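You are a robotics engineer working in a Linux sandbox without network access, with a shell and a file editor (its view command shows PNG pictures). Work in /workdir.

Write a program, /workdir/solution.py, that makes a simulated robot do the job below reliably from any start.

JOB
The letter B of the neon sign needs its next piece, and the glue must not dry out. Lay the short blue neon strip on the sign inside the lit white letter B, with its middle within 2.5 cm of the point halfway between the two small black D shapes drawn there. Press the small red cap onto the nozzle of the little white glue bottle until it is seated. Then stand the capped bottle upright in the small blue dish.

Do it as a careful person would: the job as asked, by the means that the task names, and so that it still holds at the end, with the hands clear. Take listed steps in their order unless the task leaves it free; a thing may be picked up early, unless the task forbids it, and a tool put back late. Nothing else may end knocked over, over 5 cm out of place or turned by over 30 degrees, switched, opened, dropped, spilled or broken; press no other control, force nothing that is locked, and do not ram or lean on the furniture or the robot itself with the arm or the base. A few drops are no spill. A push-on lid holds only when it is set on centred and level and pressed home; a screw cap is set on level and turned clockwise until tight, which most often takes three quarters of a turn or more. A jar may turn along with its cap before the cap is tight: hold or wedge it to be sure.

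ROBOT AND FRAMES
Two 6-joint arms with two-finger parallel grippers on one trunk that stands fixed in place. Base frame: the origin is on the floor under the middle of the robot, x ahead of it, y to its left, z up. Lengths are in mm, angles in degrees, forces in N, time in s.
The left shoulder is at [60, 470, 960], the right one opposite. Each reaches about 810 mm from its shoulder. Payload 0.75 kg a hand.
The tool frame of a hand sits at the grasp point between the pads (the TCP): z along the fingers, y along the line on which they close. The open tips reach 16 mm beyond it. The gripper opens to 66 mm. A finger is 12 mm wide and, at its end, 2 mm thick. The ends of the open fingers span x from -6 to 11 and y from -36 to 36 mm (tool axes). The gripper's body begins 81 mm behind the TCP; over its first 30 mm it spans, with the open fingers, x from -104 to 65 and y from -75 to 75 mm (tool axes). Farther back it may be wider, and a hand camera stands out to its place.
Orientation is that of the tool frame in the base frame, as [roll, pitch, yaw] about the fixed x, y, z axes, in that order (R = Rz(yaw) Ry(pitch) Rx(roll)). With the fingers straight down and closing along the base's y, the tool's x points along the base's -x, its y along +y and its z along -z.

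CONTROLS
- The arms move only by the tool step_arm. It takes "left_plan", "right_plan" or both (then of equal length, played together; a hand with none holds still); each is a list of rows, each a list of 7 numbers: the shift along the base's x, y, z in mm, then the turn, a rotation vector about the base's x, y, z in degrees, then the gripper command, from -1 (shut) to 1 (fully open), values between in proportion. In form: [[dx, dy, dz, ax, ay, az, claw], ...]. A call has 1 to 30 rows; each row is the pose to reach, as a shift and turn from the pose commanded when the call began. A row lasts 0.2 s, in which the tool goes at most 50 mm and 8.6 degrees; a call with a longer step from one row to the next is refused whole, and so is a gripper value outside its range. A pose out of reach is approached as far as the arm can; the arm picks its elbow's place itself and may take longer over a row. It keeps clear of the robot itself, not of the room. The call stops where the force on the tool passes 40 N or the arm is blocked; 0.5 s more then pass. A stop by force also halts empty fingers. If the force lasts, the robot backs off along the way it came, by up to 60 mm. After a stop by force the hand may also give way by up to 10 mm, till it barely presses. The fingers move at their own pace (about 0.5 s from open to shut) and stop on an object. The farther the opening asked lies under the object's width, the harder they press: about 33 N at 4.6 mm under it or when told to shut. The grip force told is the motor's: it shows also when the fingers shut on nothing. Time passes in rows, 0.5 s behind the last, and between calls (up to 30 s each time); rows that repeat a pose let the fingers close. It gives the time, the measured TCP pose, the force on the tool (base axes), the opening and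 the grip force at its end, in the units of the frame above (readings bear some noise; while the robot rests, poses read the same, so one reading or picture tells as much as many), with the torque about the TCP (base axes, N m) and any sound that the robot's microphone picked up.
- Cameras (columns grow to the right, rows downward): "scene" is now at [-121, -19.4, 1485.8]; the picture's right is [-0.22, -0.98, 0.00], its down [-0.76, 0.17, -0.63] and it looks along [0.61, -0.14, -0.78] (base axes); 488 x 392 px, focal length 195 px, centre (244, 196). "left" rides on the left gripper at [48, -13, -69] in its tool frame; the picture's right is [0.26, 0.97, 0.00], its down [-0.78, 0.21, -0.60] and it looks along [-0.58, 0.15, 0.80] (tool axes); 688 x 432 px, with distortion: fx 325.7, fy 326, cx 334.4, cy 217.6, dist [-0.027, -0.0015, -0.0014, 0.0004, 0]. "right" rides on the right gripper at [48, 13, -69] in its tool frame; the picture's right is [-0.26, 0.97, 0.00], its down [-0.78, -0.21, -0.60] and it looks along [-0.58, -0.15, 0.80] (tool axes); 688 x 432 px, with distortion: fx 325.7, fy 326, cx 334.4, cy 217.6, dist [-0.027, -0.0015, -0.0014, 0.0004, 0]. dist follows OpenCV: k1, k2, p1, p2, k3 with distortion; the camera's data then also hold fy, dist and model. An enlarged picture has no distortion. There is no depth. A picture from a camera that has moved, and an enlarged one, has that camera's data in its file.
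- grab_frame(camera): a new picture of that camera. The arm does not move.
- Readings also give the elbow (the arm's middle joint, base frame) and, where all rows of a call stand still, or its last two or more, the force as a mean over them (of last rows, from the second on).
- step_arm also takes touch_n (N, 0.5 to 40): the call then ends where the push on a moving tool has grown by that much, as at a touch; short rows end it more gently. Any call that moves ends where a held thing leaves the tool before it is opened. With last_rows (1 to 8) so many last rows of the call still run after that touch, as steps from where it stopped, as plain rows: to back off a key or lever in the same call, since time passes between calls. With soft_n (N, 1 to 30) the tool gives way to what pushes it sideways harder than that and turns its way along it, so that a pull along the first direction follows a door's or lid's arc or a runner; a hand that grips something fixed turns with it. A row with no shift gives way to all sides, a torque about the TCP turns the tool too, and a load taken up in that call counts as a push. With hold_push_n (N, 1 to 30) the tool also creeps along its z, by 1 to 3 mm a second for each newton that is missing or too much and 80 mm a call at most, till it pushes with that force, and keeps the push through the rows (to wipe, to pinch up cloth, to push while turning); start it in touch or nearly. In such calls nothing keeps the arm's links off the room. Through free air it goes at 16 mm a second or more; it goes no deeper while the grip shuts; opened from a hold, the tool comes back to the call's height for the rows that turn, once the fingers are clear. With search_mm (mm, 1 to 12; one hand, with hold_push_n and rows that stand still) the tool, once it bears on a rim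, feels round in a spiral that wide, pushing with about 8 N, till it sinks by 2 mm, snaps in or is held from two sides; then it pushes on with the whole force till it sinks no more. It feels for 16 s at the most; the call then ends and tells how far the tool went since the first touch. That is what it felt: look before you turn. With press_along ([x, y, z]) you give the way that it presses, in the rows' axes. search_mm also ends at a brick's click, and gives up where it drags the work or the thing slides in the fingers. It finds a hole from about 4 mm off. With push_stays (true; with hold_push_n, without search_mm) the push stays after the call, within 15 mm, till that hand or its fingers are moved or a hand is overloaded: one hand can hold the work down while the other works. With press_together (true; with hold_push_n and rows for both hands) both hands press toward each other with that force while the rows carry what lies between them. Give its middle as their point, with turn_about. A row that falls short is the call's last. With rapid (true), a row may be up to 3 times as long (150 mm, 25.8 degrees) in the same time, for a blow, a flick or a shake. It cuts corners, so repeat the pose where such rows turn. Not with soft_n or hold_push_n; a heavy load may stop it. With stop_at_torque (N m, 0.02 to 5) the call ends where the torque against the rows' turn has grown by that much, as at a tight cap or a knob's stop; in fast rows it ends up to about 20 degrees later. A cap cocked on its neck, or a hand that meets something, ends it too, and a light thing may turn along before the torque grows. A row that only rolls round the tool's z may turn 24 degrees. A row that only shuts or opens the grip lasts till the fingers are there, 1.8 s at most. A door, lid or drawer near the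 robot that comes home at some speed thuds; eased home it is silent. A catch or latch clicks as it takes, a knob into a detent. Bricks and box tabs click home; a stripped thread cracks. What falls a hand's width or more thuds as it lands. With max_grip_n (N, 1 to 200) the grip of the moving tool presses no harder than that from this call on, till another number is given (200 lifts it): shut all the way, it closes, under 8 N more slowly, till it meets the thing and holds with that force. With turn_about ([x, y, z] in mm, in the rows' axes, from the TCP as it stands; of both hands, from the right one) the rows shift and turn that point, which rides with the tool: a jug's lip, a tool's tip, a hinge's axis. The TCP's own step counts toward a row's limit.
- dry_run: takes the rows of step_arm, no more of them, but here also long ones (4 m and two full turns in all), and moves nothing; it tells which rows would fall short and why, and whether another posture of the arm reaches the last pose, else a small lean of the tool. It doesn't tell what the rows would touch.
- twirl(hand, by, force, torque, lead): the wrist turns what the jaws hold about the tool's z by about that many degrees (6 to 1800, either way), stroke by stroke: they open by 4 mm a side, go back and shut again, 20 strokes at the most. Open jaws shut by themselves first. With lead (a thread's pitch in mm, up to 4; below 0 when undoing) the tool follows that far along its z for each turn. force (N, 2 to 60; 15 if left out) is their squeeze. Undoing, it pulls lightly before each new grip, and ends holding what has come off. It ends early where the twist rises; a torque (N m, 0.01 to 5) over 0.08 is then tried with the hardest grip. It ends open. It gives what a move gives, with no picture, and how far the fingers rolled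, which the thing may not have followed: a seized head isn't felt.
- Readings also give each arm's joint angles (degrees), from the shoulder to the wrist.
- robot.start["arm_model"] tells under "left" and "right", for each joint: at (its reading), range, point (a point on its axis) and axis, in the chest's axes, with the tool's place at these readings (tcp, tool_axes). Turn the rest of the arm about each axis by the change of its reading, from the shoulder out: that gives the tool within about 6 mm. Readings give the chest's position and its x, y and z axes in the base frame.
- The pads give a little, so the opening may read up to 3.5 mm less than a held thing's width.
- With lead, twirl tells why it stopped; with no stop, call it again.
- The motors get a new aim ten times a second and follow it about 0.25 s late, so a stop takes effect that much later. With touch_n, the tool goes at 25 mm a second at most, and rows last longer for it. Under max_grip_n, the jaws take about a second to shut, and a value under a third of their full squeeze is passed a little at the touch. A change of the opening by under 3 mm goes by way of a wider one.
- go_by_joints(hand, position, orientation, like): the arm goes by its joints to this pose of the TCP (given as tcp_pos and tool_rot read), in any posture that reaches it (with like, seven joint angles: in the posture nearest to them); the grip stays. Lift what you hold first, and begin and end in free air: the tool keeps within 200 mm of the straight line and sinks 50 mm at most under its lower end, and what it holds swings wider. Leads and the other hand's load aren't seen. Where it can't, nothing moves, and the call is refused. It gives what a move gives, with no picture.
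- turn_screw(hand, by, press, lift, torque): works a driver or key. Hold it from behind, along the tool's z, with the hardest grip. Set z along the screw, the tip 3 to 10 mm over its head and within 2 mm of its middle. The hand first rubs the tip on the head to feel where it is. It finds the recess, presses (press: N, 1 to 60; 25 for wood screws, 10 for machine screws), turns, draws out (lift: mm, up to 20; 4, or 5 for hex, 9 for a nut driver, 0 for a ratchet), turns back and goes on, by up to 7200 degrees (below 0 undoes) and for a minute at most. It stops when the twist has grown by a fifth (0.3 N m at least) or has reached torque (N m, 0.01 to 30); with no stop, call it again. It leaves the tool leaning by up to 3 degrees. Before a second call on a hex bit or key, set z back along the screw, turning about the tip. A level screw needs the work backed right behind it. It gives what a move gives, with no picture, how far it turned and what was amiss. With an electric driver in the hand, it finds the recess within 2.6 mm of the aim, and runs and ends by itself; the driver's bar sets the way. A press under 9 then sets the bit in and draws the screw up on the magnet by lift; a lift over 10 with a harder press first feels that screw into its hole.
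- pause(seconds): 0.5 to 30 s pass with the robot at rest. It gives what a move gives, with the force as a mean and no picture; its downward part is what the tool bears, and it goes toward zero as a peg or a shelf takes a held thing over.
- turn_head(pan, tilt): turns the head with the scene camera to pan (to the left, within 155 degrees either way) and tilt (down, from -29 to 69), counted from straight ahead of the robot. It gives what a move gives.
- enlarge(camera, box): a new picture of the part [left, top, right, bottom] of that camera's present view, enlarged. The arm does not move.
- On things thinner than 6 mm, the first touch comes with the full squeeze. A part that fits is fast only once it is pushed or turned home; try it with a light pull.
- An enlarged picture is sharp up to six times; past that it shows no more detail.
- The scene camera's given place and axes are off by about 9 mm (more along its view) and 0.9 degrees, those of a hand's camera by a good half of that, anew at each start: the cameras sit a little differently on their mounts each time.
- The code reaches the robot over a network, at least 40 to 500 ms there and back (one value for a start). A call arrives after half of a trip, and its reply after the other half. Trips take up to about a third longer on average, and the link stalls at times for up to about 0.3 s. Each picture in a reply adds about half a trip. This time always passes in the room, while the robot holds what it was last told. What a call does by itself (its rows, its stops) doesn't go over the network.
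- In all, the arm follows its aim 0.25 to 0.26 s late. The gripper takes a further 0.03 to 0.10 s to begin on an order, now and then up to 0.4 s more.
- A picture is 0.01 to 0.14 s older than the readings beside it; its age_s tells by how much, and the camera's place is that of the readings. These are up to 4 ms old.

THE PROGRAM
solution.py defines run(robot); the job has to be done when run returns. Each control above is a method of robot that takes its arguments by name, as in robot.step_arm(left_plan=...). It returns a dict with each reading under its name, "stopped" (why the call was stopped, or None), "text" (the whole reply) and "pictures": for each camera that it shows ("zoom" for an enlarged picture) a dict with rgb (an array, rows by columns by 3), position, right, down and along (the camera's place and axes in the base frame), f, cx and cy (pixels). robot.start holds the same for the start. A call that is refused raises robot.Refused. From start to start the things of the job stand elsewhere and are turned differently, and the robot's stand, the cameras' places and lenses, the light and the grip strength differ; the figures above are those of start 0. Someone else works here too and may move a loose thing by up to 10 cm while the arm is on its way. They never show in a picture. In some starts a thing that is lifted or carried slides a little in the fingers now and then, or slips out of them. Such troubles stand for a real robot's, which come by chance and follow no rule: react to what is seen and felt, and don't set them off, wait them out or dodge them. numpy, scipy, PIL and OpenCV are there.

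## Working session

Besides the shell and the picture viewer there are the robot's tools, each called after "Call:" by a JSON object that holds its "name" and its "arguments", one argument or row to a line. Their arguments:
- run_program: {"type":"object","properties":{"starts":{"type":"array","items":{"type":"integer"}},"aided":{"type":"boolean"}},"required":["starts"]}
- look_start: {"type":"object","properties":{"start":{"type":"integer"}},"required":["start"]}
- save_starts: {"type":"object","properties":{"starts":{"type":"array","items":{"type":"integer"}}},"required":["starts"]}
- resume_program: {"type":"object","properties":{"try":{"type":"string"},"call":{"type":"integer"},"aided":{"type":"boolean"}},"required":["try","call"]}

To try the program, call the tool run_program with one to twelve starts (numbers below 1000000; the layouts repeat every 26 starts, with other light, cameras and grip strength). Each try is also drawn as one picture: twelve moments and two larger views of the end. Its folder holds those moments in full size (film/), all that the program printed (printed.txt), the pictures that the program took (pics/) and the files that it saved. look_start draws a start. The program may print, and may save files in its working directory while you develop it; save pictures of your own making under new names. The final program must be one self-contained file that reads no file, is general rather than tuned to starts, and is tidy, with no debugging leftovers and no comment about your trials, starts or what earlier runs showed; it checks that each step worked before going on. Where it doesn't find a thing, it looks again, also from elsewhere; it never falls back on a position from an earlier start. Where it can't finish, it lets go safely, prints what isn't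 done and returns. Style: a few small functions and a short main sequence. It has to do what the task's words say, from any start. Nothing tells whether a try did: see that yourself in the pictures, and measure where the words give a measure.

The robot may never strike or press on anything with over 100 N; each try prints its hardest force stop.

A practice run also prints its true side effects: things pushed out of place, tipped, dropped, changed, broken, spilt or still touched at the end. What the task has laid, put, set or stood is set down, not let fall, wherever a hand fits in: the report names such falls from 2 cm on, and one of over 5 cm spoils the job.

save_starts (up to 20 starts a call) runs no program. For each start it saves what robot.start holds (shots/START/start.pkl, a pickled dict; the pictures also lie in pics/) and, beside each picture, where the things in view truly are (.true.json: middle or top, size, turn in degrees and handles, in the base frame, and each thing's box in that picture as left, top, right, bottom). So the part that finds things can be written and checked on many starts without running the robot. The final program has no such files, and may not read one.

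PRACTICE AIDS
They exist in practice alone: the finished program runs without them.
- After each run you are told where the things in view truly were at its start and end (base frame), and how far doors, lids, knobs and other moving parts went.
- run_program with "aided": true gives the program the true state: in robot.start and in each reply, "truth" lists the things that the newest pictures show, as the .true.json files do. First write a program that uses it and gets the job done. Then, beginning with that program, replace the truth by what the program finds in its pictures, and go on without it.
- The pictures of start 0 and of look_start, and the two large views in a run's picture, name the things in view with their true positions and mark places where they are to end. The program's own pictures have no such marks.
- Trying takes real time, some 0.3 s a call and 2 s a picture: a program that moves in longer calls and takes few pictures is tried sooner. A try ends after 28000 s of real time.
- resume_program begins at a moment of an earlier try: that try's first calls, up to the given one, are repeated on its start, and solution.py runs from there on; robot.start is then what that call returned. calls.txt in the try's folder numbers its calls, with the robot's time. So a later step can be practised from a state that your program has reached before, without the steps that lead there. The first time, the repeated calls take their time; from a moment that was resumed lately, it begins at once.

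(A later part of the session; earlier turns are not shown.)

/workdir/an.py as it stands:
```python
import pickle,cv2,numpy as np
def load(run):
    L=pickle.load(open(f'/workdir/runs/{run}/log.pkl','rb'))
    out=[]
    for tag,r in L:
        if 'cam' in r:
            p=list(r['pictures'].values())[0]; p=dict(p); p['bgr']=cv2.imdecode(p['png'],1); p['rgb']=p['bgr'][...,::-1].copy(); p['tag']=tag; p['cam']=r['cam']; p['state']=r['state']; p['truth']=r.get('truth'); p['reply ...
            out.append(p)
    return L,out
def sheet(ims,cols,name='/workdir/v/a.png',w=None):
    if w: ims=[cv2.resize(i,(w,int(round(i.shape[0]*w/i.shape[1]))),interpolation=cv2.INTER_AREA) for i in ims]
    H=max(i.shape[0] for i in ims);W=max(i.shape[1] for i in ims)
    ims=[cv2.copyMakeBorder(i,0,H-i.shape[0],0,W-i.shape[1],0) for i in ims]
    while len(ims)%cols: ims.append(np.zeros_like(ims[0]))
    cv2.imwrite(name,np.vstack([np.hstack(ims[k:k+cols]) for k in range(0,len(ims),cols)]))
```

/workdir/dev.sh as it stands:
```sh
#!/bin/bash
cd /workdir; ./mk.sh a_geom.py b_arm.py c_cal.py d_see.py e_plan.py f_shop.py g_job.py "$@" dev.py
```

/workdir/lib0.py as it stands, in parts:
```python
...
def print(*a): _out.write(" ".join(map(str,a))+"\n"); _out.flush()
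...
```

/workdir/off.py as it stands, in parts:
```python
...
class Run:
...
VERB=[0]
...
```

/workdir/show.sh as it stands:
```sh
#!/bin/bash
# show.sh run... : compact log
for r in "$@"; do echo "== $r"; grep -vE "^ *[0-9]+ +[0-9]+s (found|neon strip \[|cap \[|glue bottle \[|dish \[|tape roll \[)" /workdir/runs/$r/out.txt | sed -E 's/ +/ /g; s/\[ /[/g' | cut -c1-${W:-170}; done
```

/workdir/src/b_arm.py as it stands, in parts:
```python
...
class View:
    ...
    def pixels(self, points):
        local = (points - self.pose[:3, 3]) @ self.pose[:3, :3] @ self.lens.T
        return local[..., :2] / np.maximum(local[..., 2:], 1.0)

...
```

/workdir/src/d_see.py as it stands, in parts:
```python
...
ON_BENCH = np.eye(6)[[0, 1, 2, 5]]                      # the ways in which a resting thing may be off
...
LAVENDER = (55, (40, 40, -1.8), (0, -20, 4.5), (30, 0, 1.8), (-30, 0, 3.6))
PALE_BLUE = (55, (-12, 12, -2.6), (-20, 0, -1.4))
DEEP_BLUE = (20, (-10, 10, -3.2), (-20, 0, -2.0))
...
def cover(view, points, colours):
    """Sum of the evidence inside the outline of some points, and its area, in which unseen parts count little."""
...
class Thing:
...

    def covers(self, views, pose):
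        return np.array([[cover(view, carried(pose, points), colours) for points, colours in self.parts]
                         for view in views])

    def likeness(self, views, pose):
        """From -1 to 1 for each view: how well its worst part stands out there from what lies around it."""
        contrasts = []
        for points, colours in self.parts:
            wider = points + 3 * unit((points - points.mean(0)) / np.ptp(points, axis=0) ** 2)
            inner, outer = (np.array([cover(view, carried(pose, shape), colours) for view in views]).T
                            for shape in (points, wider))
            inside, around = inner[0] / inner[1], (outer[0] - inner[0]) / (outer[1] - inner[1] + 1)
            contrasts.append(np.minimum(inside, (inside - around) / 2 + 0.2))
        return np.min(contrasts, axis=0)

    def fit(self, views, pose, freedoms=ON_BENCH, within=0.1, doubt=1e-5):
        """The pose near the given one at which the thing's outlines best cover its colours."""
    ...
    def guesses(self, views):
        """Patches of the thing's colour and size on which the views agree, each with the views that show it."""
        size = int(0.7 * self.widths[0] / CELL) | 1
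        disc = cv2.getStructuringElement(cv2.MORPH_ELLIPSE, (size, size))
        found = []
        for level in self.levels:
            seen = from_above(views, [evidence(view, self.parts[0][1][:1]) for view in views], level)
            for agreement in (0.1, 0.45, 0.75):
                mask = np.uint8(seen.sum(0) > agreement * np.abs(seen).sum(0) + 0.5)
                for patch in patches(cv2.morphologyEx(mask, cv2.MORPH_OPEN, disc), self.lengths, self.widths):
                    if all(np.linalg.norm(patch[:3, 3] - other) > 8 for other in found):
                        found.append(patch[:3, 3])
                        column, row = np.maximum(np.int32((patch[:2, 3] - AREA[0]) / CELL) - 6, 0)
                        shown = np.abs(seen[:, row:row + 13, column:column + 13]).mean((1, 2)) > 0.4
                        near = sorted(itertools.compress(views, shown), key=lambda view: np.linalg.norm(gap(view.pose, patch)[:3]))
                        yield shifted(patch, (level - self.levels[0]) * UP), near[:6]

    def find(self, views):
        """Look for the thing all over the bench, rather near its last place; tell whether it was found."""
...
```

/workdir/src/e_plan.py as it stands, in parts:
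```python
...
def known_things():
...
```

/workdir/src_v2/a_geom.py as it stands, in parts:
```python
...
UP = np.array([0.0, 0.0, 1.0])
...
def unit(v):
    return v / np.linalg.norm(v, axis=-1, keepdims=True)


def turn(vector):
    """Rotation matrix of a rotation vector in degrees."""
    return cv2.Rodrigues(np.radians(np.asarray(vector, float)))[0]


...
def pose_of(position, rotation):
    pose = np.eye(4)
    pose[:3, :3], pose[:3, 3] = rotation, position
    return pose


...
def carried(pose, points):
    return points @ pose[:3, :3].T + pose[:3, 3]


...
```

View /workdir/v/a.png

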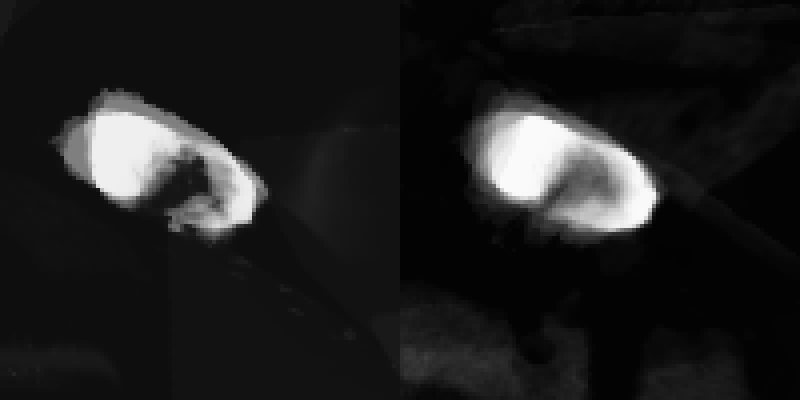

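```bash
cd /workdir && ls runs | sed 's/_start.*//' | uniq -c | tr '\n' ' '; echo; grep -lE "INJECT" runs/*/out.txt | wc -l; for f in runs/*/out.txt; do if ! grep -q INJECT $f; then grep -HE "slipped|slid in|thud" $f; fi; done | cut -c1-160
cat > t_col.py <<'EOF'
from off import *
runs=sorted(os.path.basename(p) for p in glob.glob('runs/02[0167]_start*') if os.path.exists(p+'/log.pkl'))[::2]
for run in runs:
    R=Run(run)
    c=np.array(R.T['glue bottle']['centre'])-[0,0,40]
    th=known_things()[2]; th.pose=pose_of(c,np.eye(3))
    for side in ('left','right'):
        V=[v for v in R.views[:20] if v.arm.side==side]
        out={'label':[],'shoulder':[],'bench':[]}
        for v in V:
            pose=th.fit([v],th.pose,ON_BENCH[:2],within=0.7)
            if th.likeness([v],pose)[0]<0.1: continue
            cc=pose[:3,3]; d=unit((v.pose[:3,3]-cc)*[1,1,0])
            rgb=cv2.GaussianBlur(v.rgb/v.arm.tint,(0,0),1.5); L=np.log(rgb+8)
            for k,P in (('label',[cc+turn([0,0,a])@d*15.5+[0,0,z] for a in (-35,0,35) for z in (14,20,26)]),('shoulder',[cc+turn([0,0,a])@d*11+[0,0,45] for a in (-60,0,60)]),('bench',[cc+turn([0,0,a])@d*30 for a in (-70,-35,0,35,70)])):
                for u in np.int32(v.pixels(np.array(P))):
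                    if 0<=u[0]<688 and 0<=u[1]<432 and rgb[u[1],u[0]].max()>70: l=L[u[1],u[0]]; out[k].append(l[0]+l[2]-2*l[1])
        print(run,side[0],*[f'{k} {np.round(np.percentile(x,[15,50,85]),3)}' for k,x in out.items() if x])
EOF
python3 t_col.py
```

```text
      1 003       3 004       1 005       2 006       1 007       1 008       1 009       1 010       1 011       8 012       1 013       6 014       6 015       1 016       1 017       1 018       6 019      10 020       6 021       8 022       1 023       1 024       1 025       6 026       5 027 
24
runs/007_start0/out.txt:   SOUND 68 heard thud
020_start17 l label [0.07 0.1  0.12] shoulder [0.07 0.08 0.08] bench [-0.06 -0.03 -0.02]
020_start17 r label [0.09 0.12 0.14] shoulder [0.07 0.07 0.07] bench [-0.02 -0.01 -0.  ]
020_start23 l label [0.06 0.07 0.08] shoulder [0.07 0.07 0.08] bench [-0.04 -0.03 -0.02]
020_start23 r label [0.07 0.11 0.15] shoulder [0.06 0.07 0.08] bench [-0.01  0.    0.01]
020_start25 l label [0.06 0.07 0.1 ] shoulder [0.07 0.08 0.08] bench [-0.04 -0.03 -0.02]
020_start25 r label [0.07 0.11 0.14] shoulder [0.06 0.07 0.07] bench [-0.03 -0.01 -0.01]
020_start37 l label [0.06 0.08 0.12] shoulder [0.06 0.07 0.07] bench [-0.05 -0.03  0.  ]
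020_start37 r label [0.09 0.12 0.13] shoulder [0.06 0.06 0.07] bench [-0.01  0.    0.01]
020_start46 l label [0.06 0.06 0.08] shoulder [0.07 0.08 0.09] bench [-0.02  0.    0.01]
020_start46 r label [0.07 0.09 0.13] shoulder [0.07 0.08 0.08] bench [-0.    0.01  0.01]
021_start52 l label [0.06 0.07 0.08] shoulder [0.08 0.09 0.09] bench [-0.01  0.    0.01]
021_start52 r label [0.08 0.12 0.16] shoulder [0.07 0.07 0.08] bench [-0.01  0.01  0.04]
021_start54 l label [0.07 0.08 0.13] shoulder [0.06 0.07 0.08] bench [-0.04 -0.03 -0.02]
021_start54 r label [0.1  0.12 0.15] shoulder [0.07 0.07 0.07] bench [-0.01  0.    0.02]
021_start56 l label [0.06 0.08 0.1 ] shoulder [0.09 0.09 0.1 ] bench [-0.    0.01  0.02]
021_start56 r label [0.09 0.1  0.14] shoulder [0.08 0.08 0.09] bench [0.01 0.01 0.02]
026_start64 l label [0.07 0.09 0.11] shoulder [0.06 0.07 0.07] bench [-0.05 -0.03 -0.02]
026_start64 r label [0.1  0.12 0.15] shoulder [0.07 0.07 0.08] bench [-0.02 -0.    0.01]
026_start66 l label [0.06 0.07 0.08] shoulder [0.08 0.08 0.09] bench [-0.01 -0.01 -0.01]
026_start66 r label [0.08 0.11 0.17] shoulder [0.07 0.08 0.08] bench [-0.01 -0.01 -0.01]
026_start68 l label [0.07 0.07 0.1 ] shoulder [0.09 0.09 0.1 ] bench [0.   0.01 0.02]
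026_start68 r label [0.07 0.1  0.12] shoulder [0.08 0.08 0.09] bench [-0.01  0.    0.01]
027_start70 l label [0.06 0.08 0.09] shoulder [0.06 0.08 0.08] bench [-0.01 -0.01  0.01]
027_start70 r label [0.07 0.09 0.1 ] shoulder [0.06 0.07 0.07] bench [-0.01 -0.    0.01]
027_start72 l label [0.07 0.07 0.08] shoulder [0.07 0.07 0.08] bench [-0.05 -0.03 -0.  ]
027_start72 r label [0.07 0.1  0.14] shoulder [0.05 0.06 0.07] bench [-0.02  0.01  0.02]
027_start74 l label [0.06 0.07 0.11] shoulder [0.07 0.07 0.08] bench [0.01 0.01 0.01]
027_start74 r label [0.07 0.11 0.12] shoulder [0.06 0.07 0.08] bench [-0.    0.01  0.01]
```

```bash
cd /workdir && sed -i 's/for agreement in (0.1, 0.45, 0.75):/for agreement in (0.1, 0.45, 0.75, -0.5):/' src/d_see.py && cat > t_lie2.py <<'EOF'
from off import *
R=Run('027_start70'); VERB[0]=1
V=[v for v in R.views if 110<=v.n<=116]
V2=[v for v in R.views if 110<=v.n<=158]
b=known_things()[2]
for views in (V,V2):
    b.pose=pose_of([505,12,850],np.eye(3))
    t=time.time(); print('find',b.find(views),time.time()-t)
    p=pose_of([506,16,850],turn([0,0,23]))@b.rests[1]
    q=b.fit(views[:4],p,within=0.7); print(p[:3,3],q[:3,3],q[:3,2],b.likeness(views[:4],q), b.covers(views[:4],q)[...,0]/b.covers(views[:4],q)[...,1])
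EOF
python3 t_lie2.py | grep -vE "\[ *[67]"; cat src/x9.py src/x5.py
```

```text
    glue bottle [489.9   4.7] [499.16   7.26 856.16] 1.0 -0.3 4
    glue bottle [489.9   4.7] [542.    25.48 827.42] 0.0 -1.15 4
    glue bottle [489.9   4.7] [494.37   6.66 868.09] 0.0 0.02 4
find False 0.5606622695922852
[482.99   6.23 865.5 ] [493.39   3.57 873.48] [0.93 0.37 0.  ] [-0.03 -0.47 -0.16  0.07] [[-0.03  0.55]
 [-0.02 -0.47]
 [-0.07 -0.16]
 [ 0.07  0.66]]
    glue bottle [491.25   3.5 ] [583.15  25.63 814.82] 1.0 -0.91 6
    glue bottle [491.25   3.5 ] [533.96   5.22 821.81] 0.0 -2.01 6
    glue bottle [491.25   3.5 ] [489.49   6.38 864.55] 0.0 -0.22 6
    glue bottle [505.56  10.86] [544.55  17.26 843.72] 1.0 -0.23 6
    glue bottle [505.56  10.86] [489.33   5.06 864.65] 0.0 -0.23 6
    glue bottle [505.56  10.86] [528.31  21.87 859.55] 0.0 -1.24 6
    glue bottle [ 541.8  -224.35] [ 571.93 -241.76  860.13] 1.0 -1.13 6
    glue bottle [ 541.8  -224.35] [ 599.35 -231.23  862.65] 0.0 -0.36 6
    glue bottle [ 541.8  -224.35] [ 566.12 -224.04  862.58] 0.0 -0.53 6
    glue bottle [ 541.65 -311.95] [ 533.92 -333.37  834.21] 1.0 -1.09 3
    glue bottle [ 541.65 -311.95] [ 596.36 -360.39  771.14] 0.0 -3.4 3
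    glue bottle [ 541.65 -311.95] [ 514.44 -368.19  902.36] 0.0 -1.24 3
find False 2.8644869327545166
[482.99   6.23 865.5 ] [493.39   3.57 873.48] [0.93 0.37 0.  ] [-0.03 -0.47 -0.16  0.07] [[-0.03  0.55]
 [-0.02 -0.47]
 [-0.07 -0.16]
 [ 0.07  0.66]]

# ---- dev: let the bottle fall over once, leaning away from the bench's edge
def lay_strip(shop):
    return True
_bo = Shop.bring_over
_STATE = {}
def _tipping(self, arm, goals, target, height):
    if arm.load is self.bottle and not _STATE:
        _STATE['done'] = True
        rng = np.random.default_rng(int(abs(sum(arm.robot.start['left_tcp_pos'])) * 10))
        pose = shifted(arm.pose(), 22 * UP)
        arm.glide(pose)
        a = np.radians(rng.uniform(-90, 20))
        arm.glide(advanced(pose, np.r_[0, 0, 0, 27 * np.cross(UP, [np.cos(a), np.sin(a), 0])]))
        say('INJECT tip', (arm.pose() @ arm.held)[:3, 2])
        arm.robot.step_arm(**{f'{arm.side}_plan': [[0, 0, 0, 0, 0, 0, 1]] * 2 + [[0, 0, 30, 0, 0, 0, 1], [0, 0, 60, 0, 0, 0, 1], [0, 0, 60, 0, 0, 0, 1]]})
        arm.aim = arm.inverse(shifted(arm.forward(arm.aim), 60 * UP), arm.aim)
        arm.play([arm.aim] * 4)
    return _bo(self, arm, goals, target, height)
Shop.bring_over = _tipping

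# ---- dev: drop each listed thing once, at a random point of its carry
DROP = ['neon strip', 'cap', 'glue bottle']
_play = Arm.play
_STATE = {}
def _dropping(self, aims, **options):
    if 'rng' not in _STATE:
        _STATE['rng'] = np.random.default_rng(int(abs(sum(self.robot.start['left_tcp_pos']) + 3 * sum(self.robot.start['right_tcp_pos'])) * 10))
    if self.load is not None and self.load.name in DROP:
        k = _STATE.setdefault(self.load.name, [int(_STATE['rng'].integers(1, 3)), 0, _STATE['rng'].uniform(.2, .9)])
        k[1] += 1
        if k[1] == k[0]:
            cut = max(1, int(len(aims) * k[2]))
            _play(self, aims[:cut], **options)
            say('INJECT drop', self.load.name, (self.pose() @ self.held)[:3, 3])
            self.robot.step_arm(**{f'{self.side}_plan': [[0, 0, 0, 0, 0, 0, 2 * (self.load.width + 12) / OPEN - 1]] * 3})
            aims = aims[cut:] or aims[-1:]
    return _play(self, aims, **options)
Arm.play = _dropping
```

```bash
cd /workdir && python3 - <<'EOF'
p='src/d_see.py'; s=open(p).read()
s=s.replace('''PALE_BLUE =''','''WHITE = (55, (16, 16, -0.3), *LAVENDER[2:])
PALE_BLUE =''',1)
s=s.replace('''    def covers(self, views, pose):
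        return np.array([[cover(view, carried(pose, points), colours) for points, colours in self.parts]
''','''    def parts_at(self, pose):
        """Its parts and their colours; a lavender side that is turned up to the light looks white."""
        return [(points, colours if pose[2, 2] > 0.8 or LAVENDER not in colours else (WHITE, *colours))
                for points, colours in self.parts]

    def covers(self, views, pose):
        return np.array([[cover(view, carried(pose, points), colours) for points, colours in self.parts_at(pose)]
''')
s=s.replace('''        for points, colours in self.parts:
            wider''','''        for points, colours in self.parts_at(pose):
            wider''')
open(p,'w').write(s)
EOF
python3 t_lie2.py | grep -vE "\[ *[67]"
python3 - <<'EOF'
p='/workdir/src/x9.py'; s=open(p).read()
s=s.replace('27 * np.cross','55 * np.cross').replace('22 * UP','25 * UP').replace('rng.uniform(-90, 20)','rng.uniform(-70, 30)')
open(p,'w').write(s)
EOF
./dev.sh x9.py
```

```text
    glue bottle [489.9   4.7] [499.16   7.26 856.16] 1.0 -0.3 4
    glue bottle [489.9   4.7] [516.6   10.98 846.78] 0.0 -1.5 4
    glue bottle [489.9   4.7] [487.2   20.5  890.37] 0.0 -0.42 4
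find False 0.7602827548980713
[482.99   6.23 865.5 ] [489.51   0.87 877.34] [0.94 0.35 0.  ] [ 0.18 -0.42 -0.19  0.23] [[ 0.29  0.48]
 [ 0.31 -0.42]
 [ 0.26 -0.19]
 [ 0.37  0.74]]
    glue bottle [491.25   3.5 ] [583.15  25.63 814.82] 1.0 -0.91 6
    glue bottle [491.25   3.5 ] [576.26 -29.25 881.17] 0.0 -0.01 6
    glue bottle [491.25   3.5 ] [489.49   6.05 865.71] 0.0 -0.23 6
    glue bottle [505.56  10.86] [544.55  17.26 843.72] 1.0 -0.23 6
    glue bottle [505.56  10.86] [493.91   8.22 866.93] 0.0 -0.1 6
    glue bottle [505.56  10.86] [530.05  21.78 858.19] 0.0 -1.27 6
    glue bottle [ 541.8  -224.35] [ 571.93 -241.76  860.13] 1.0 -1.13 6
    glue bottle [ 541.8  -224.35] [ 581.04 -213.08  872.93] 0.0 -0.14 6
    glue bottle [ 541.8  -224.35] [ 558.32 -215.6   862.95] 0.0 -0.36 6
    glue bottle [ 541.65 -311.95] [ 533.92 -333.37  834.21] 1.0 -1.09 3
    glue bottle [ 541.65 -311.95] [ 575.41 -329.43  797.92] 0.0 -2.91 3
    glue bottle [ 541.65 -311.95] [ 527.38 -311.17  899.31] 0.0 -1.06 3
find False 3.897198438644409
[482.99   6.23 865.5 ] [489.51   0.87 877.34] [0.94 0.35 0.  ] [ 0.18 -0.42 -0.19  0.23] [[ 0.29  0.48]
 [ 0.31 -0.42]
 [ 0.26 -0.19]
 [ 0.37  0.74]]
```

Call:
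{"name": "run_program", "arguments": {
  "starts": [70,75,76,77],
  "aided": true
}}

```text
start 70: the program ran to its end; ended at 454 s after 240 calls; force stops 0; side effects: glue tipped; picture: runs/028_start70/film.png
truly, at the start (base frame, mm): blue neon piece middle [628.0, -70.0, 860.0], turned 0.0 degrees; neon sign middle [628.0, -476.0, 857.0], turned -90.0 degrees; glue bottle middle [470.0, 13.0, 890.0], turned -156.0 degrees; dish for end caps top [457.0, 148.0, 854.0], turned 91.0 degrees; glue cap middle [430.0, -110.0, 866.0], turned -90.0 degrees; silicone end cap middle [400.0, -443.0, 857.0], turned -120.0 degrees; nearly used up roll of clear tape middle [622.0, 28.0, 873.0], turned -90.0 degrees; short jack lead middle [629.0, 116.0, 852.0]; tube of solder wire middle [550.0, 320.0, 857.0], turned -4.0 degrees; yellow and black pliers middle [672.0, -221.0, 859.0], turned -67.0 degrees; iron cord middle [667.0, 90.0, 888.0]; power jack with screw terminals middle [662.0, 121.0, 856.0], turned 160.0 degrees
truly, at the end (base frame, mm): blue neon piece middle [628.0, -70.0, 860.0], turned 0.0 degrees; neon sign middle [628.0, -476.0, 857.0], turned -90.0 degrees; glue bottle middle [498.0, -13.0, 865.0], turned -96.0 degrees; dish for end caps top [457.0, 148.0, 854.0], turned 91.0 degrees; grinding wheel middle [423.0, 495.0, 915.0], turned to 0.0 degrees (shut 0.0, open 360.0); silicone end cap middle [400.0, -443.0, 857.0], turned -120.0 degrees; neon flex end middle [410.0, -576.0, 865.0]; tube of solder wire middle [550.0, 320.0, 857.0], turned -4.0 degrees; cap of the black marker middle [588.0, 457.0, 986.0], turned -152.0 degrees; longer bendable neon piece middle [584.0, -432.0, 860.0], turned -96.0 degrees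; segment middle [583.0, -444.0, 860.0], turned to 0.0 degrees (shut -60.0, open 60.0); white pen cup top [618.0, 438.0, 854.0], turned -90.0 degrees; segment middle [582.0, -454.0, 860.0], turned to 0.0 degrees (shut -60.0, open 60.0); segment middle [581.0, -465.0, 860.0], turned to 0.0 degrees (shut -60.0, open 60.0)
truly, parts that move: grinding wheel turns from 0 (shut) to 360 (open) degrees: 0 at the start, 0 to 0 on the way, 0 at the end; moving handle of the orange side pliers turns from 0 (shut) to 32 (open) degrees: 0 at the start, 0 to 0 on the way, 0 at the end; segment turns from -60 (shut) to 60 (open) degrees: 0 at the start, 0 to 0 on the way, 0 at the end; soldering station switch turns from -12 (shut) to 12 (open) degrees: 12 at the start, 12 to 12 on the way, 12 at the end; temperature dial turns from 0 (shut) to 270 (open) degrees: 180 at the start, 180 to 180 on the way, 180 at the end; moving handle of the yellow and black pliers turns from 0 (shut) to 32 (open) degrees: -0 at the start, -0 to -0 on the way, -0 at the end; segment turns from -60 (shut) to 60 (open) degrees: 0 at the start, 0 to 0 on the way, 0 at the end; segment turns from -60 (shut) to 60 (open) degrees: 0 at the start, 0 to 0 on the way, 0 at the end
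Not done: stand bottle: the glue bottle cannot be found

start 75: the program ran to its end; ended at 462 s after 227 calls; force stops 0; side effects: glue tipped; picture: runs/028_start75/film.png
truly, at the start (base frame, mm): neon sign middle [578.0, -476.0, 857.0], turned -90.0 degrees; glue bottle middle [422.0, 2.0, 890.0], turned 9.0 degrees; dish for end caps top [393.0, 97.0, 854.0], turned -147.0 degrees; neon flex end middle [361.0, -576.0, 865.0]; neon flex coil middle [494.0, -819.0, 888.0], turned -90.0 degrees; glue cap middle [380.0, -110.0, 866.0], turned -90.0 degrees; nearly used up roll of clear tape middle [572.0, 28.0, 873.0], turned -90.0 degrees; tube of solder wire middle [500.0, 320.0, 857.0], turned -4.0 degrees; short jack lead middle [579.0, 116.0, 852.0]; iron cord middle [617.0, 90.0, 888.0]; battery strip tester middle [440.0, -1080.0, 870.0], turned -90.0 degrees; power jack with screw terminals middle [612.0, 121.0, 856.0], turned 160.0 degrees; grinding wheel middle [373.0, 495.0, 915.0], turned to 0.0 degrees (shut 0.0, open 360.0)
truly, at the end (base frame, mm): blue neon piece middle [578.0, -70.0, 860.0], turned 0.0 degrees; neon sign middle [578.0, -476.0, 857.0], turned -90.0 degrees; glue bottle middle [376.0, 74.0, 873.0], turned 4.0 degrees; dish for end caps top [393.0, 97.0, 854.0], turned -147.0 degrees; grinding wheel middle [373.0, 495.0, 915.0], turned to 0.0 degrees (shut 0.0, open 360.0); silicone end cap middle [350.0, -443.0, 857.0], turned -120.0 degrees; tube of solder wire middle [500.0, 320.0, 857.0], turned -4.0 degrees; glue cap middle [378.0, 47.0, 875.0], turned -89.0 degrees; neon flex end middle [361.0, -576.0, 865.0]; white pen cup top [568.0, 438.0, 854.0], turned -90.0 degrees; longer bendable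 neon piece middle [534.0, -432.0, 860.0], turned -96.0 degrees; segment middle [533.0, -444.0, 860.0], turned to 0.0 degrees (shut -60.0, open 60.0); segment middle [532.0, -454.0, 860.0], turned to 0.0 degrees (shut -60.0, open 60.0)
truly, parts that move: grinding wheel turns from 0 (shut) to 360 (open) degrees: 0 at the start, 0 to 0 on the way, 0 at the end; moving handle of the orange side pliers turns from 0 (shut) to 32 (open) degrees: 0 at the start, 0 to 0 on the way, 0 at the end; soldering station switch turns from -12 (shut) to 12 (open) degrees: 12 at the start, 12 to 12 on the way, 12 at the end; temperature dial turns from 0 (shut) to 270 (open) degrees: 180 at the start, 180 to 180 on the way, 180 at the end; moving handle of the yellow and black pliers turns from 0 (shut) to 32 (open) degrees: -0 at the start, -0 to -0 on the way, -0 at the end; segment turns from -60 (shut) to 60 (open) degrees: 0 at the start, 0 to 0 on the way, 0 at the end; segment turns from -60 (shut) to 60 (open) degrees: 0 at the start, 0 to 0 on the way, 0 at the end; segment turns from -60 (shut) to 60 (open) degrees: 0 at the start, 0 to 0 on the way, 0 at the end
Not done: stand bottle: the dish cannot be found

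start 76: the program ran to its end; ended at 439 s after 228 calls; force stops 1, the hardest at 40 N; side effects: glue tipped; glue on the floor; glue/cap on the floor; picture: runs/028_start76/film.png
truly, at the start (base frame, mm): blue neon piece middle [578.0, -20.0, 860.0], turned 0.0 degrees; neon sign middle [578.0, -426.0, 857.0], turned -90.0 degrees; glue bottle middle [367.0, 78.0, 890.0], turned 172.0 degrees; dish for end caps top [396.0, 172.0, 854.0], turned 170.0 degrees; glue cap middle [380.0, -60.0, 866.0], turned -90.0 degrees; nearly used up roll of clear tape middle [572.0, 78.0, 873.0], turned -90.0 degrees; short jack lead middle [579.0, 166.0, 852.0]; tube of solder wire middle [500.0, 370.0, 857.0], turned -4.0 degrees; iron cord middle [617.0, 140.0, 888.0]; power jack with screw terminals middle [612.0, 171.0, 856.0], turned 160.0 degrees; silicone end cap middle [350.0, -393.0, 857.0], turned -120.0 degrees; orange side pliers middle [655.0, 222.0, 855.0], turned 11.0 degrees; moving handle of the orange side pliers middle [643.0, 242.0, 855.0], turned to 0.0 degrees (shut 0.0, open 32.0); grinding wheel middle [373.0, 545.0, 915.0], turned to 0.0 degrees (shut 0.0, open 360.0); cap of the black marker middle [538.0, 507.0, 986.0], turned -152.0 degrees; yellow and black pliers middle [622.0, -171.0, 859.0], turned -67.0 degrees
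truly, at the end (base frame, mm): blue neon piece middle [578.0, -20.0, 860.0], turned 0.0 degrees; neon sign middle [578.0, -426.0, 857.0], turned -90.0 degrees; glue bottle middle [278.0, 45.0, 15.0], turned -81.0 degrees; dish for end caps top [396.0, 172.0, 854.0], turned 170.0 degrees; silicone end cap middle [350.0, -393.0, 857.0], turned -120.0 degrees; grinding wheel middle [373.0, 545.0, 915.0], turned to 0.0 degrees (shut 0.0, open 360.0); neon flex end middle [361.0, -526.0, 865.0]; tube of solder wire middle [500.0, 370.0, 857.0], turned -4.0 degrees; longer bendable neon piece middle [534.0, -382.0, 860.0], turned -96.0 degrees; segment middle [533.0, -394.0, 860.0], turned to 0.0 degrees (shut -60.0, open 60.0); segment middle [532.0, -404.0, 860.0], turned to 0.0 degrees (shut -60.0, open 60.0); segment middle [531.0, -414.0, 860.0], turned to 0.0 degrees (shut -60.0, open 60.0); short jack lead middle [579.0, 166.0, 852.0]
truly, parts that move: moving handle of the orange side pliers turns from 0 (shut) to 32 (open) degrees: 0 at the start, 0 to 0 on the way, 0 at the end; grinding wheel turns from 0 (shut) to 360 (open) degrees: 0 at the start, 0 to 0 on the way, 0 at the end; segment turns from -60 (shut) to 60 (open) degrees: 0 at the start, 0 to 0 on the way, 0 at the end; soldering station switch turns from -12 (shut) to 12 (open) degrees: 12 at the start, 12 to 12 on the way, 12 at the end; temperature dial turns from 0 (shut) to 270 (open) degrees: 180 at the start, 180 to 180 on the way, 180 at the end; moving handle of the yellow and black pliers turns from 0 (shut) to 32 (open) degrees: -0 at the start, -0 to -0 on the way, -0 at the end; segment turns from -60 (shut) to 60 (open) degrees: 0 at the start, 0 to 0 on the way, 0 at the end; segment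 turns from -60 (shut) to 60 (open) degrees: 0 at the start, 0 to 0 on the way, 0 at the end
Not done: stand bottle: the glue bottle cannot be found

start 77: the program ran to its end; ended at 882 s after 521 calls; force stops 0; side effects: glue tipped; picture: runs/028_start77/film.png
truly, at the start (base frame, mm): blue neon piece middle [528.0, 30.0, 860.0], turned 0.0 degrees; neon sign middle [528.0, -376.0, 857.0], turned -90.0 degrees; glue bottle middle [359.0, 99.0, 890.0], turned 3.0 degrees; dish for end caps top [408.0, 182.0, 854.0], turned -152.0 degrees; glue cap middle [330.0, -10.0, 866.0], turned -90.0 degrees; nearly used up roll of clear tape middle [522.0, 128.0, 873.0], turned -90.0 degrees; silicone end cap middle [300.0, -343.0, 857.0], turned -120.0 degrees; yellow bottle top middle [526.0, 148.0, 855.0], turned -90.0 degrees; short jack lead middle [529.0, 216.0, 852.0]; iron cord middle [567.0, 190.0, 888.0]; yellow and black pliers middle [572.0, -121.0, 859.0], turned -67.0 degrees; moving handle of the yellow and black pliers middle [587.0, -108.0, 859.0], turned to -0.0 degrees (shut 0.0, open 32.0); power jack with screw terminals middle [562.0, 221.0, 856.0], turned 160.0 degrees; tube of solder wire middle [450.0, 420.0, 857.0], turned -4.0 degrees; black side pliers middle [622.0, -193.0, 859.0], turned -93.0 degrees; orange side pliers middle [605.0, 272.0, 855.0], turned 11.0 degrees
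truly, at the end (base frame, mm): blue neon piece middle [528.0, 30.0, 860.0], turned 0.0 degrees; neon sign middle [528.0, -376.0, 857.0], turned -90.0 degrees; glue bottle middle [358.0, 110.0, 865.0], turned 171.0 degrees; dish for end caps top [410.0, 184.0, 854.0], turned -151.0 degrees; silicone end cap middle [300.0, -343.0, 857.0], turned -120.0 degrees; neon flex end middle [310.0, -476.0, 865.0]; tube of solder wire middle [450.0, 420.0, 857.0], turned -4.0 degrees; grinding wheel middle [323.0, 595.0, 915.0], turned to 0.0 degrees (shut 0.0, open 360.0); glue cap middle [354.0, 83.0, 865.0], turned -9.0 degrees; segment middle [483.0, -344.0, 860.0], turned to 0.0 degrees (shut -60.0, open 60.0); longer bendable neon piece middle [484.0, -332.0, 860.0], turned -96.0 degrees; segment middle [482.0, -354.0, 860.0], turned to 0.0 degrees (shut -60.0, open 60.0); segment middle [481.0, -365.0, 860.0], turned to 0.0 degrees (shut -60.0, open 60.0); short jack lead middle [529.0, 216.0, 852.0]; nearly used up roll of clear tape middle [522.0, 128.0, 873.0], turned -90.0 degrees; iron cord middle [567.0, 190.0, 888.0]
truly, parts that move: moving handle of the yellow and black pliers turns from 0 (shut) to 32 (open) degrees: -0 at the start, -0 to -0 on the way, -0 at the end; grinding wheel turns from 0 (shut) to 360 (open) degrees: 0 at the start, 0 to 0 on the way, 0 at the end; moving handle of the orange side pliers turns from 0 (shut) to 32 (open) degrees: 0 at the start, 0 to 0 on the way, 0 at the end; soldering station switch turns from -12 (shut) to 12 (open) degrees: 12 at the start, 12 to 12 on the way, 12 at the end; segment turns from -60 (shut) to 60 (open) degrees: 0 at the start, 0 to 0 on the way, 0 at the end; segment turns from -60 (shut) to 60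 (open) degrees: 0 at the start, 0 to 0 on the way, 0 at the end; segment turns from -60 (shut) to 60 (open) degrees: 0 at the start, 0 to 0 on the way, 0 at the end; temperature dial turns from 0 (shut) to 270 (open) degrees: 180 at the start, 180 to 180 on the way, 180 at the end
Not done: stand bottle: the dish cannot be found
```

```bash
cd /workdir && for r in 70 75 77; do W=150 ./show.sh 028_start$r | sed -n '/INJECT/,$p' | head -40; done; grep -E "glue bottle \[" runs/028_start70/out.txt | tail -12 | cut -c1-150
```

```text
INJECT tip [0.71 0.4 0.58]
129 246s SETBACK the glue bottle slipped out of the fingers
 FORCE 130 [29.5, -19.4, -0.8]
143 271s measure glue bottle left [461.39 -11.19 866.16] shift [-0.56 0.15 1.01 -0. -0. 0.38] [0.4 -0.23] vs true [3.1 -2.7 1.2] tilt 90/90
190 357s measure glue bottle right [460.24 -12.94 866.87] shift [-1.76 0.08 2.66 0. -0. -0.88] [-0.12 0.54] vs true [2. -4.2 1.9] tilt 90/90
238 448s measure glue bottle right [460.02 -12.96 867.24] shift [-5.17 -0.28 2.92 -0. -0. -0.1 ] [-0.1 0.55] vs true [1.8 -4.3 2.2] tilt 90/90
238 448s TROUBLE the glue bottle cannot be found
RESULT strip [65. 83. 3.] tilt 0 cap [27. -3. 0.] bottle [41. -161. 11.]
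INJECT tip [0.4 -0.47 0.78]
114 233s SETBACK the glue bottle slipped out of the fingers
 FORCE 115 [20.5, -27.4, 3.2]
128 262s measure glue bottle left [373.89 114.32 873.63] shift [2.4 -0.24 0.73 -0. -0. -2.15] [0.14 0.45] vs true [2.1 0.6 0.6] tilt 85/90
128 262s move glue bottle right cost 6.51 pitch 40.0 50.0 slack 63.09 94.16 [52. 45. 64. 38. 46. 115.] [63. 40. 76. -34. 17. 41.]
128 262s move glue bottle right cost 6.51 pitch 40.0 50.0 slack 63.09 94.16 [52. 45. 64. 38. 46. 115.] [63. 40. 76. -34. 17. 41.]
134 277s measure dish right [394.61 99.71 851.02] shift [0.2 -0.92 -0.34 0. 0. 0.61] [-0.15 0.16] vs true [1.6 2.7 1. ] tilt None/0
226 457s TROUBLE the dish cannot be found
RESULT strip [65. 83. 3.] tilt 0 cap [2. -27. 2.] bottle [-17. -23. 19.]
INJECT tip [0.3 -0.19 0.94]
134 261s SETBACK the glue bottle slipped out of the fingers
190 376s measure glue bottle left [365.24 76.42 864.75] shift [0.37 0.18 0.24 0. 0. 0.41] [0.54 0.48] vs true [-3.1 0.5 -0.3] tilt 90/90
190 376s move glue bottle left cost 12.14 pitch 36.0 54.0 slack 246.27 263.71 [47. 15. 118. 40. 16. 127.] [58. 16. 122. -85. 44. 126.]
190 376s move glue bottle left cost 12.14 pitch 36.0 54.0 slack 246.27 263.71 [47. 15. 118. 40. 16. 127.] [58. 16. 122. -85. 44. 126.]
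195 390s measure dish left [405.06 182.36 850.42] shift [0.14 0.05 -0.09 0. 0. -0.15] [0.89 0.84] vs true [-2.9 0.4 0.4] tilt None/0
200 403s measure glue bottle left [365.1 76.38 864.94] shift [-0.15 -0.05 0.19 0. -0. -0.2 ] [0.56 0.48] vs true [-3.1 0.5 -0.1] tilt 90/90
200 403s move glue bottle left cost 12.2 pitch 36.0 54.0 slack 246.14 263.68 [47. 15. 118. 41. 16. 126.] [58. 17. 122. -85. 44. 126.]
204 413s confirm glue bottle shift [0.19 -0. -0.05] 0.56 0.99 vs true [-3. 0.5 -0.1] tilt 90/90
211 424s down [-4.15 -13.43 4.81]
218 434s down [1.3 -6.22 -1.38]
224 443s down [-4.17 -5.19 -0.38]
225 445s gripped [-3.08 -6.29 1.11 -1.91 1.33 -2.22] 29.8 16.2
225 445s SETBACK the glue bottle cannot be brought to its place
226 445s in hand glue bottle [-2.47 0.49 1. -0.51 -3.26 2.18] [0.17 0.42 0.25 0.2 0.25 0.22] vs true [2. 1.5 -1.1] tilt 90/90 vs true [-1.8 1.3 -1.4] 
250 478s bottle miss [-103.11 2.93 13.66]
250 478s move glue bottle left cost 10.06 pitch 36.32 54.0 slack 37.65 263.68 [48. 52. 52. 9. 112. 14.] [58. 17. 122. -85. 44. 126.]
250 478s move glue bottle left cost 10.06 pitch 36.32 54.0 slack 37.65 263.68 [48. 52. 52. 9. 112. 14.] [58. 17. 122. -85. 44. 126.]
256 492s measure dish left [405.02 182.33 850.31] shift [-0.04 -0.02 -0.11 0. 0. 0.15] [0.86 0.85] vs true [-3. 0.3 0.3] tilt None/0
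261 506s measure glue bottle left [322.29 135.7 864.48] shift [9.29 -0.12 0.41 -0. 0. -4.16] [0.39 0.26] vs true [1.7 -3.1 -0.7] tilt 90/90
261 506s move glue bottle left cost 13.41 pitch 36.32 54.0 slack 29.11 263.7 [48. 54. 47. 7. 115. 11.] [58. 17. 122. -85. 44. 126.]
264 514s confirm glue bottle shift [-4.82 3.46 0.64] 0.6 0.99 vs true [-3. 0.5 -0.1] tilt 90/90
264 514s SETBACK the glue bottle does not stay where it was seen
264 514s bottle miss [-94.96 -1.36 14.17]
264 514s move glue bottle left cost 13.41 pitch 36.32 54.0 slack 29.11 263.7 [48. 54. 47. 7. 115. 11.] [58. 17. 122. -85. 44. 126.]
264 514s move glue bottle left cost 13.41 pitch 36.32 54.0 slack 29.11 263.7 [48. 54. 47. 7. 115. 11.] [58. 17. 122. -85. 44. 126.]
269 528s measure dish left [404.6 182.63 850.59] shift [-0.43 0.3 0.28 0. 0. -0.1 ] [0.89 0.78] vs true [-3.4 0.6 0.6] tilt None/0
274 541s measure glue bottle left [322.23 136.06 865.02] shift [-0.06 0.36 0.54 0. 0. -0.04] [0.4 0.25] vs true [1.6 -2.8 -0.2] tilt 90/90
274 541s move glue bottle left cost 13.18 pitch 36.32 54.0 slack 29.33 264.13 [48. 54. 47. 6. 115. 11.] [58. 16. 123. -85. 44. 126.]
277 549s confirm glue bottle shift [-4.73 3.41 0.52] 0.6 1.0 vs true [-3. 0.8 0.3] tilt 90/90
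 FORCE 278 [21.1, -25.6, -2.7]
282 557s down [2.68 -2.56 4.58]
288 566s down [1.63 -1.72 0.37]
289 568s gripped [2.03 -1.43 0.88 0.67 -0.38 -0.35] 29.8 16.5
302 584s confirm dish shift [0.08 -0.06 0.14] 0.06 0.99 vs true [-3.3 -0.4 0.7] tilt None/0
317 603s measure dish left [405.03 184.07 850.75] shift [0.43 1.44 0.16 0. 0. -0.98] [0.13 0.4 ] vs true [-3. 1.1 0.8] tilt None/0
498 843s TROUBLE the dish cannot be found
499 843s in hand glue bottle [-7.58 3.08 -3.61 -0.06 3.04 -0.07] [0.27 0.45 0.28 0.21 0.27 0.21] vs true [4.3 -2.1 2.7] tilt 52/53 vs true [-2. 0.9 -2
RESULT strip [65. 83. 3.] tilt 0 cap [-4. -27. 0.] bottle [-52. -74. 11.]
 43   75s glue bottle [476.96   9.95] [475.87  10.29 847.24] 1.0 0.38 6
138  261s glue bottle [481.9  -13.36] [461.95 -11.34 865.15] 0.0 0.28 4
185  343s glue bottle [481.61 -14.98] [461.52 -12.03 864.78] 0.0 0.27 6
185  343s glue bottle [464.41 -12.67] [461.74 -12.8  864.78] 0.0 0.29 6
185  343s glue bottle [498.4  -17.73] [461.99 -13.01 864.22] 0.0 0.29 6
233  434s glue bottle [482.13 -14.88] [462.36 -11.71 864.19] 0.0 0.19 6
233  434s glue bottle [465. -13.] [462.11 -12.45 864.3 ] 0.0 0.17 6
233  434s glue bottle [498.67 -17.84] [465.18 -12.68 864.32] 0.0 0.3 6
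```

```bash
cd /workdir && ./dev.sh && python3 -c "import ast;ast.parse(open('solution.py').read())"
```

```text
(no output)
```

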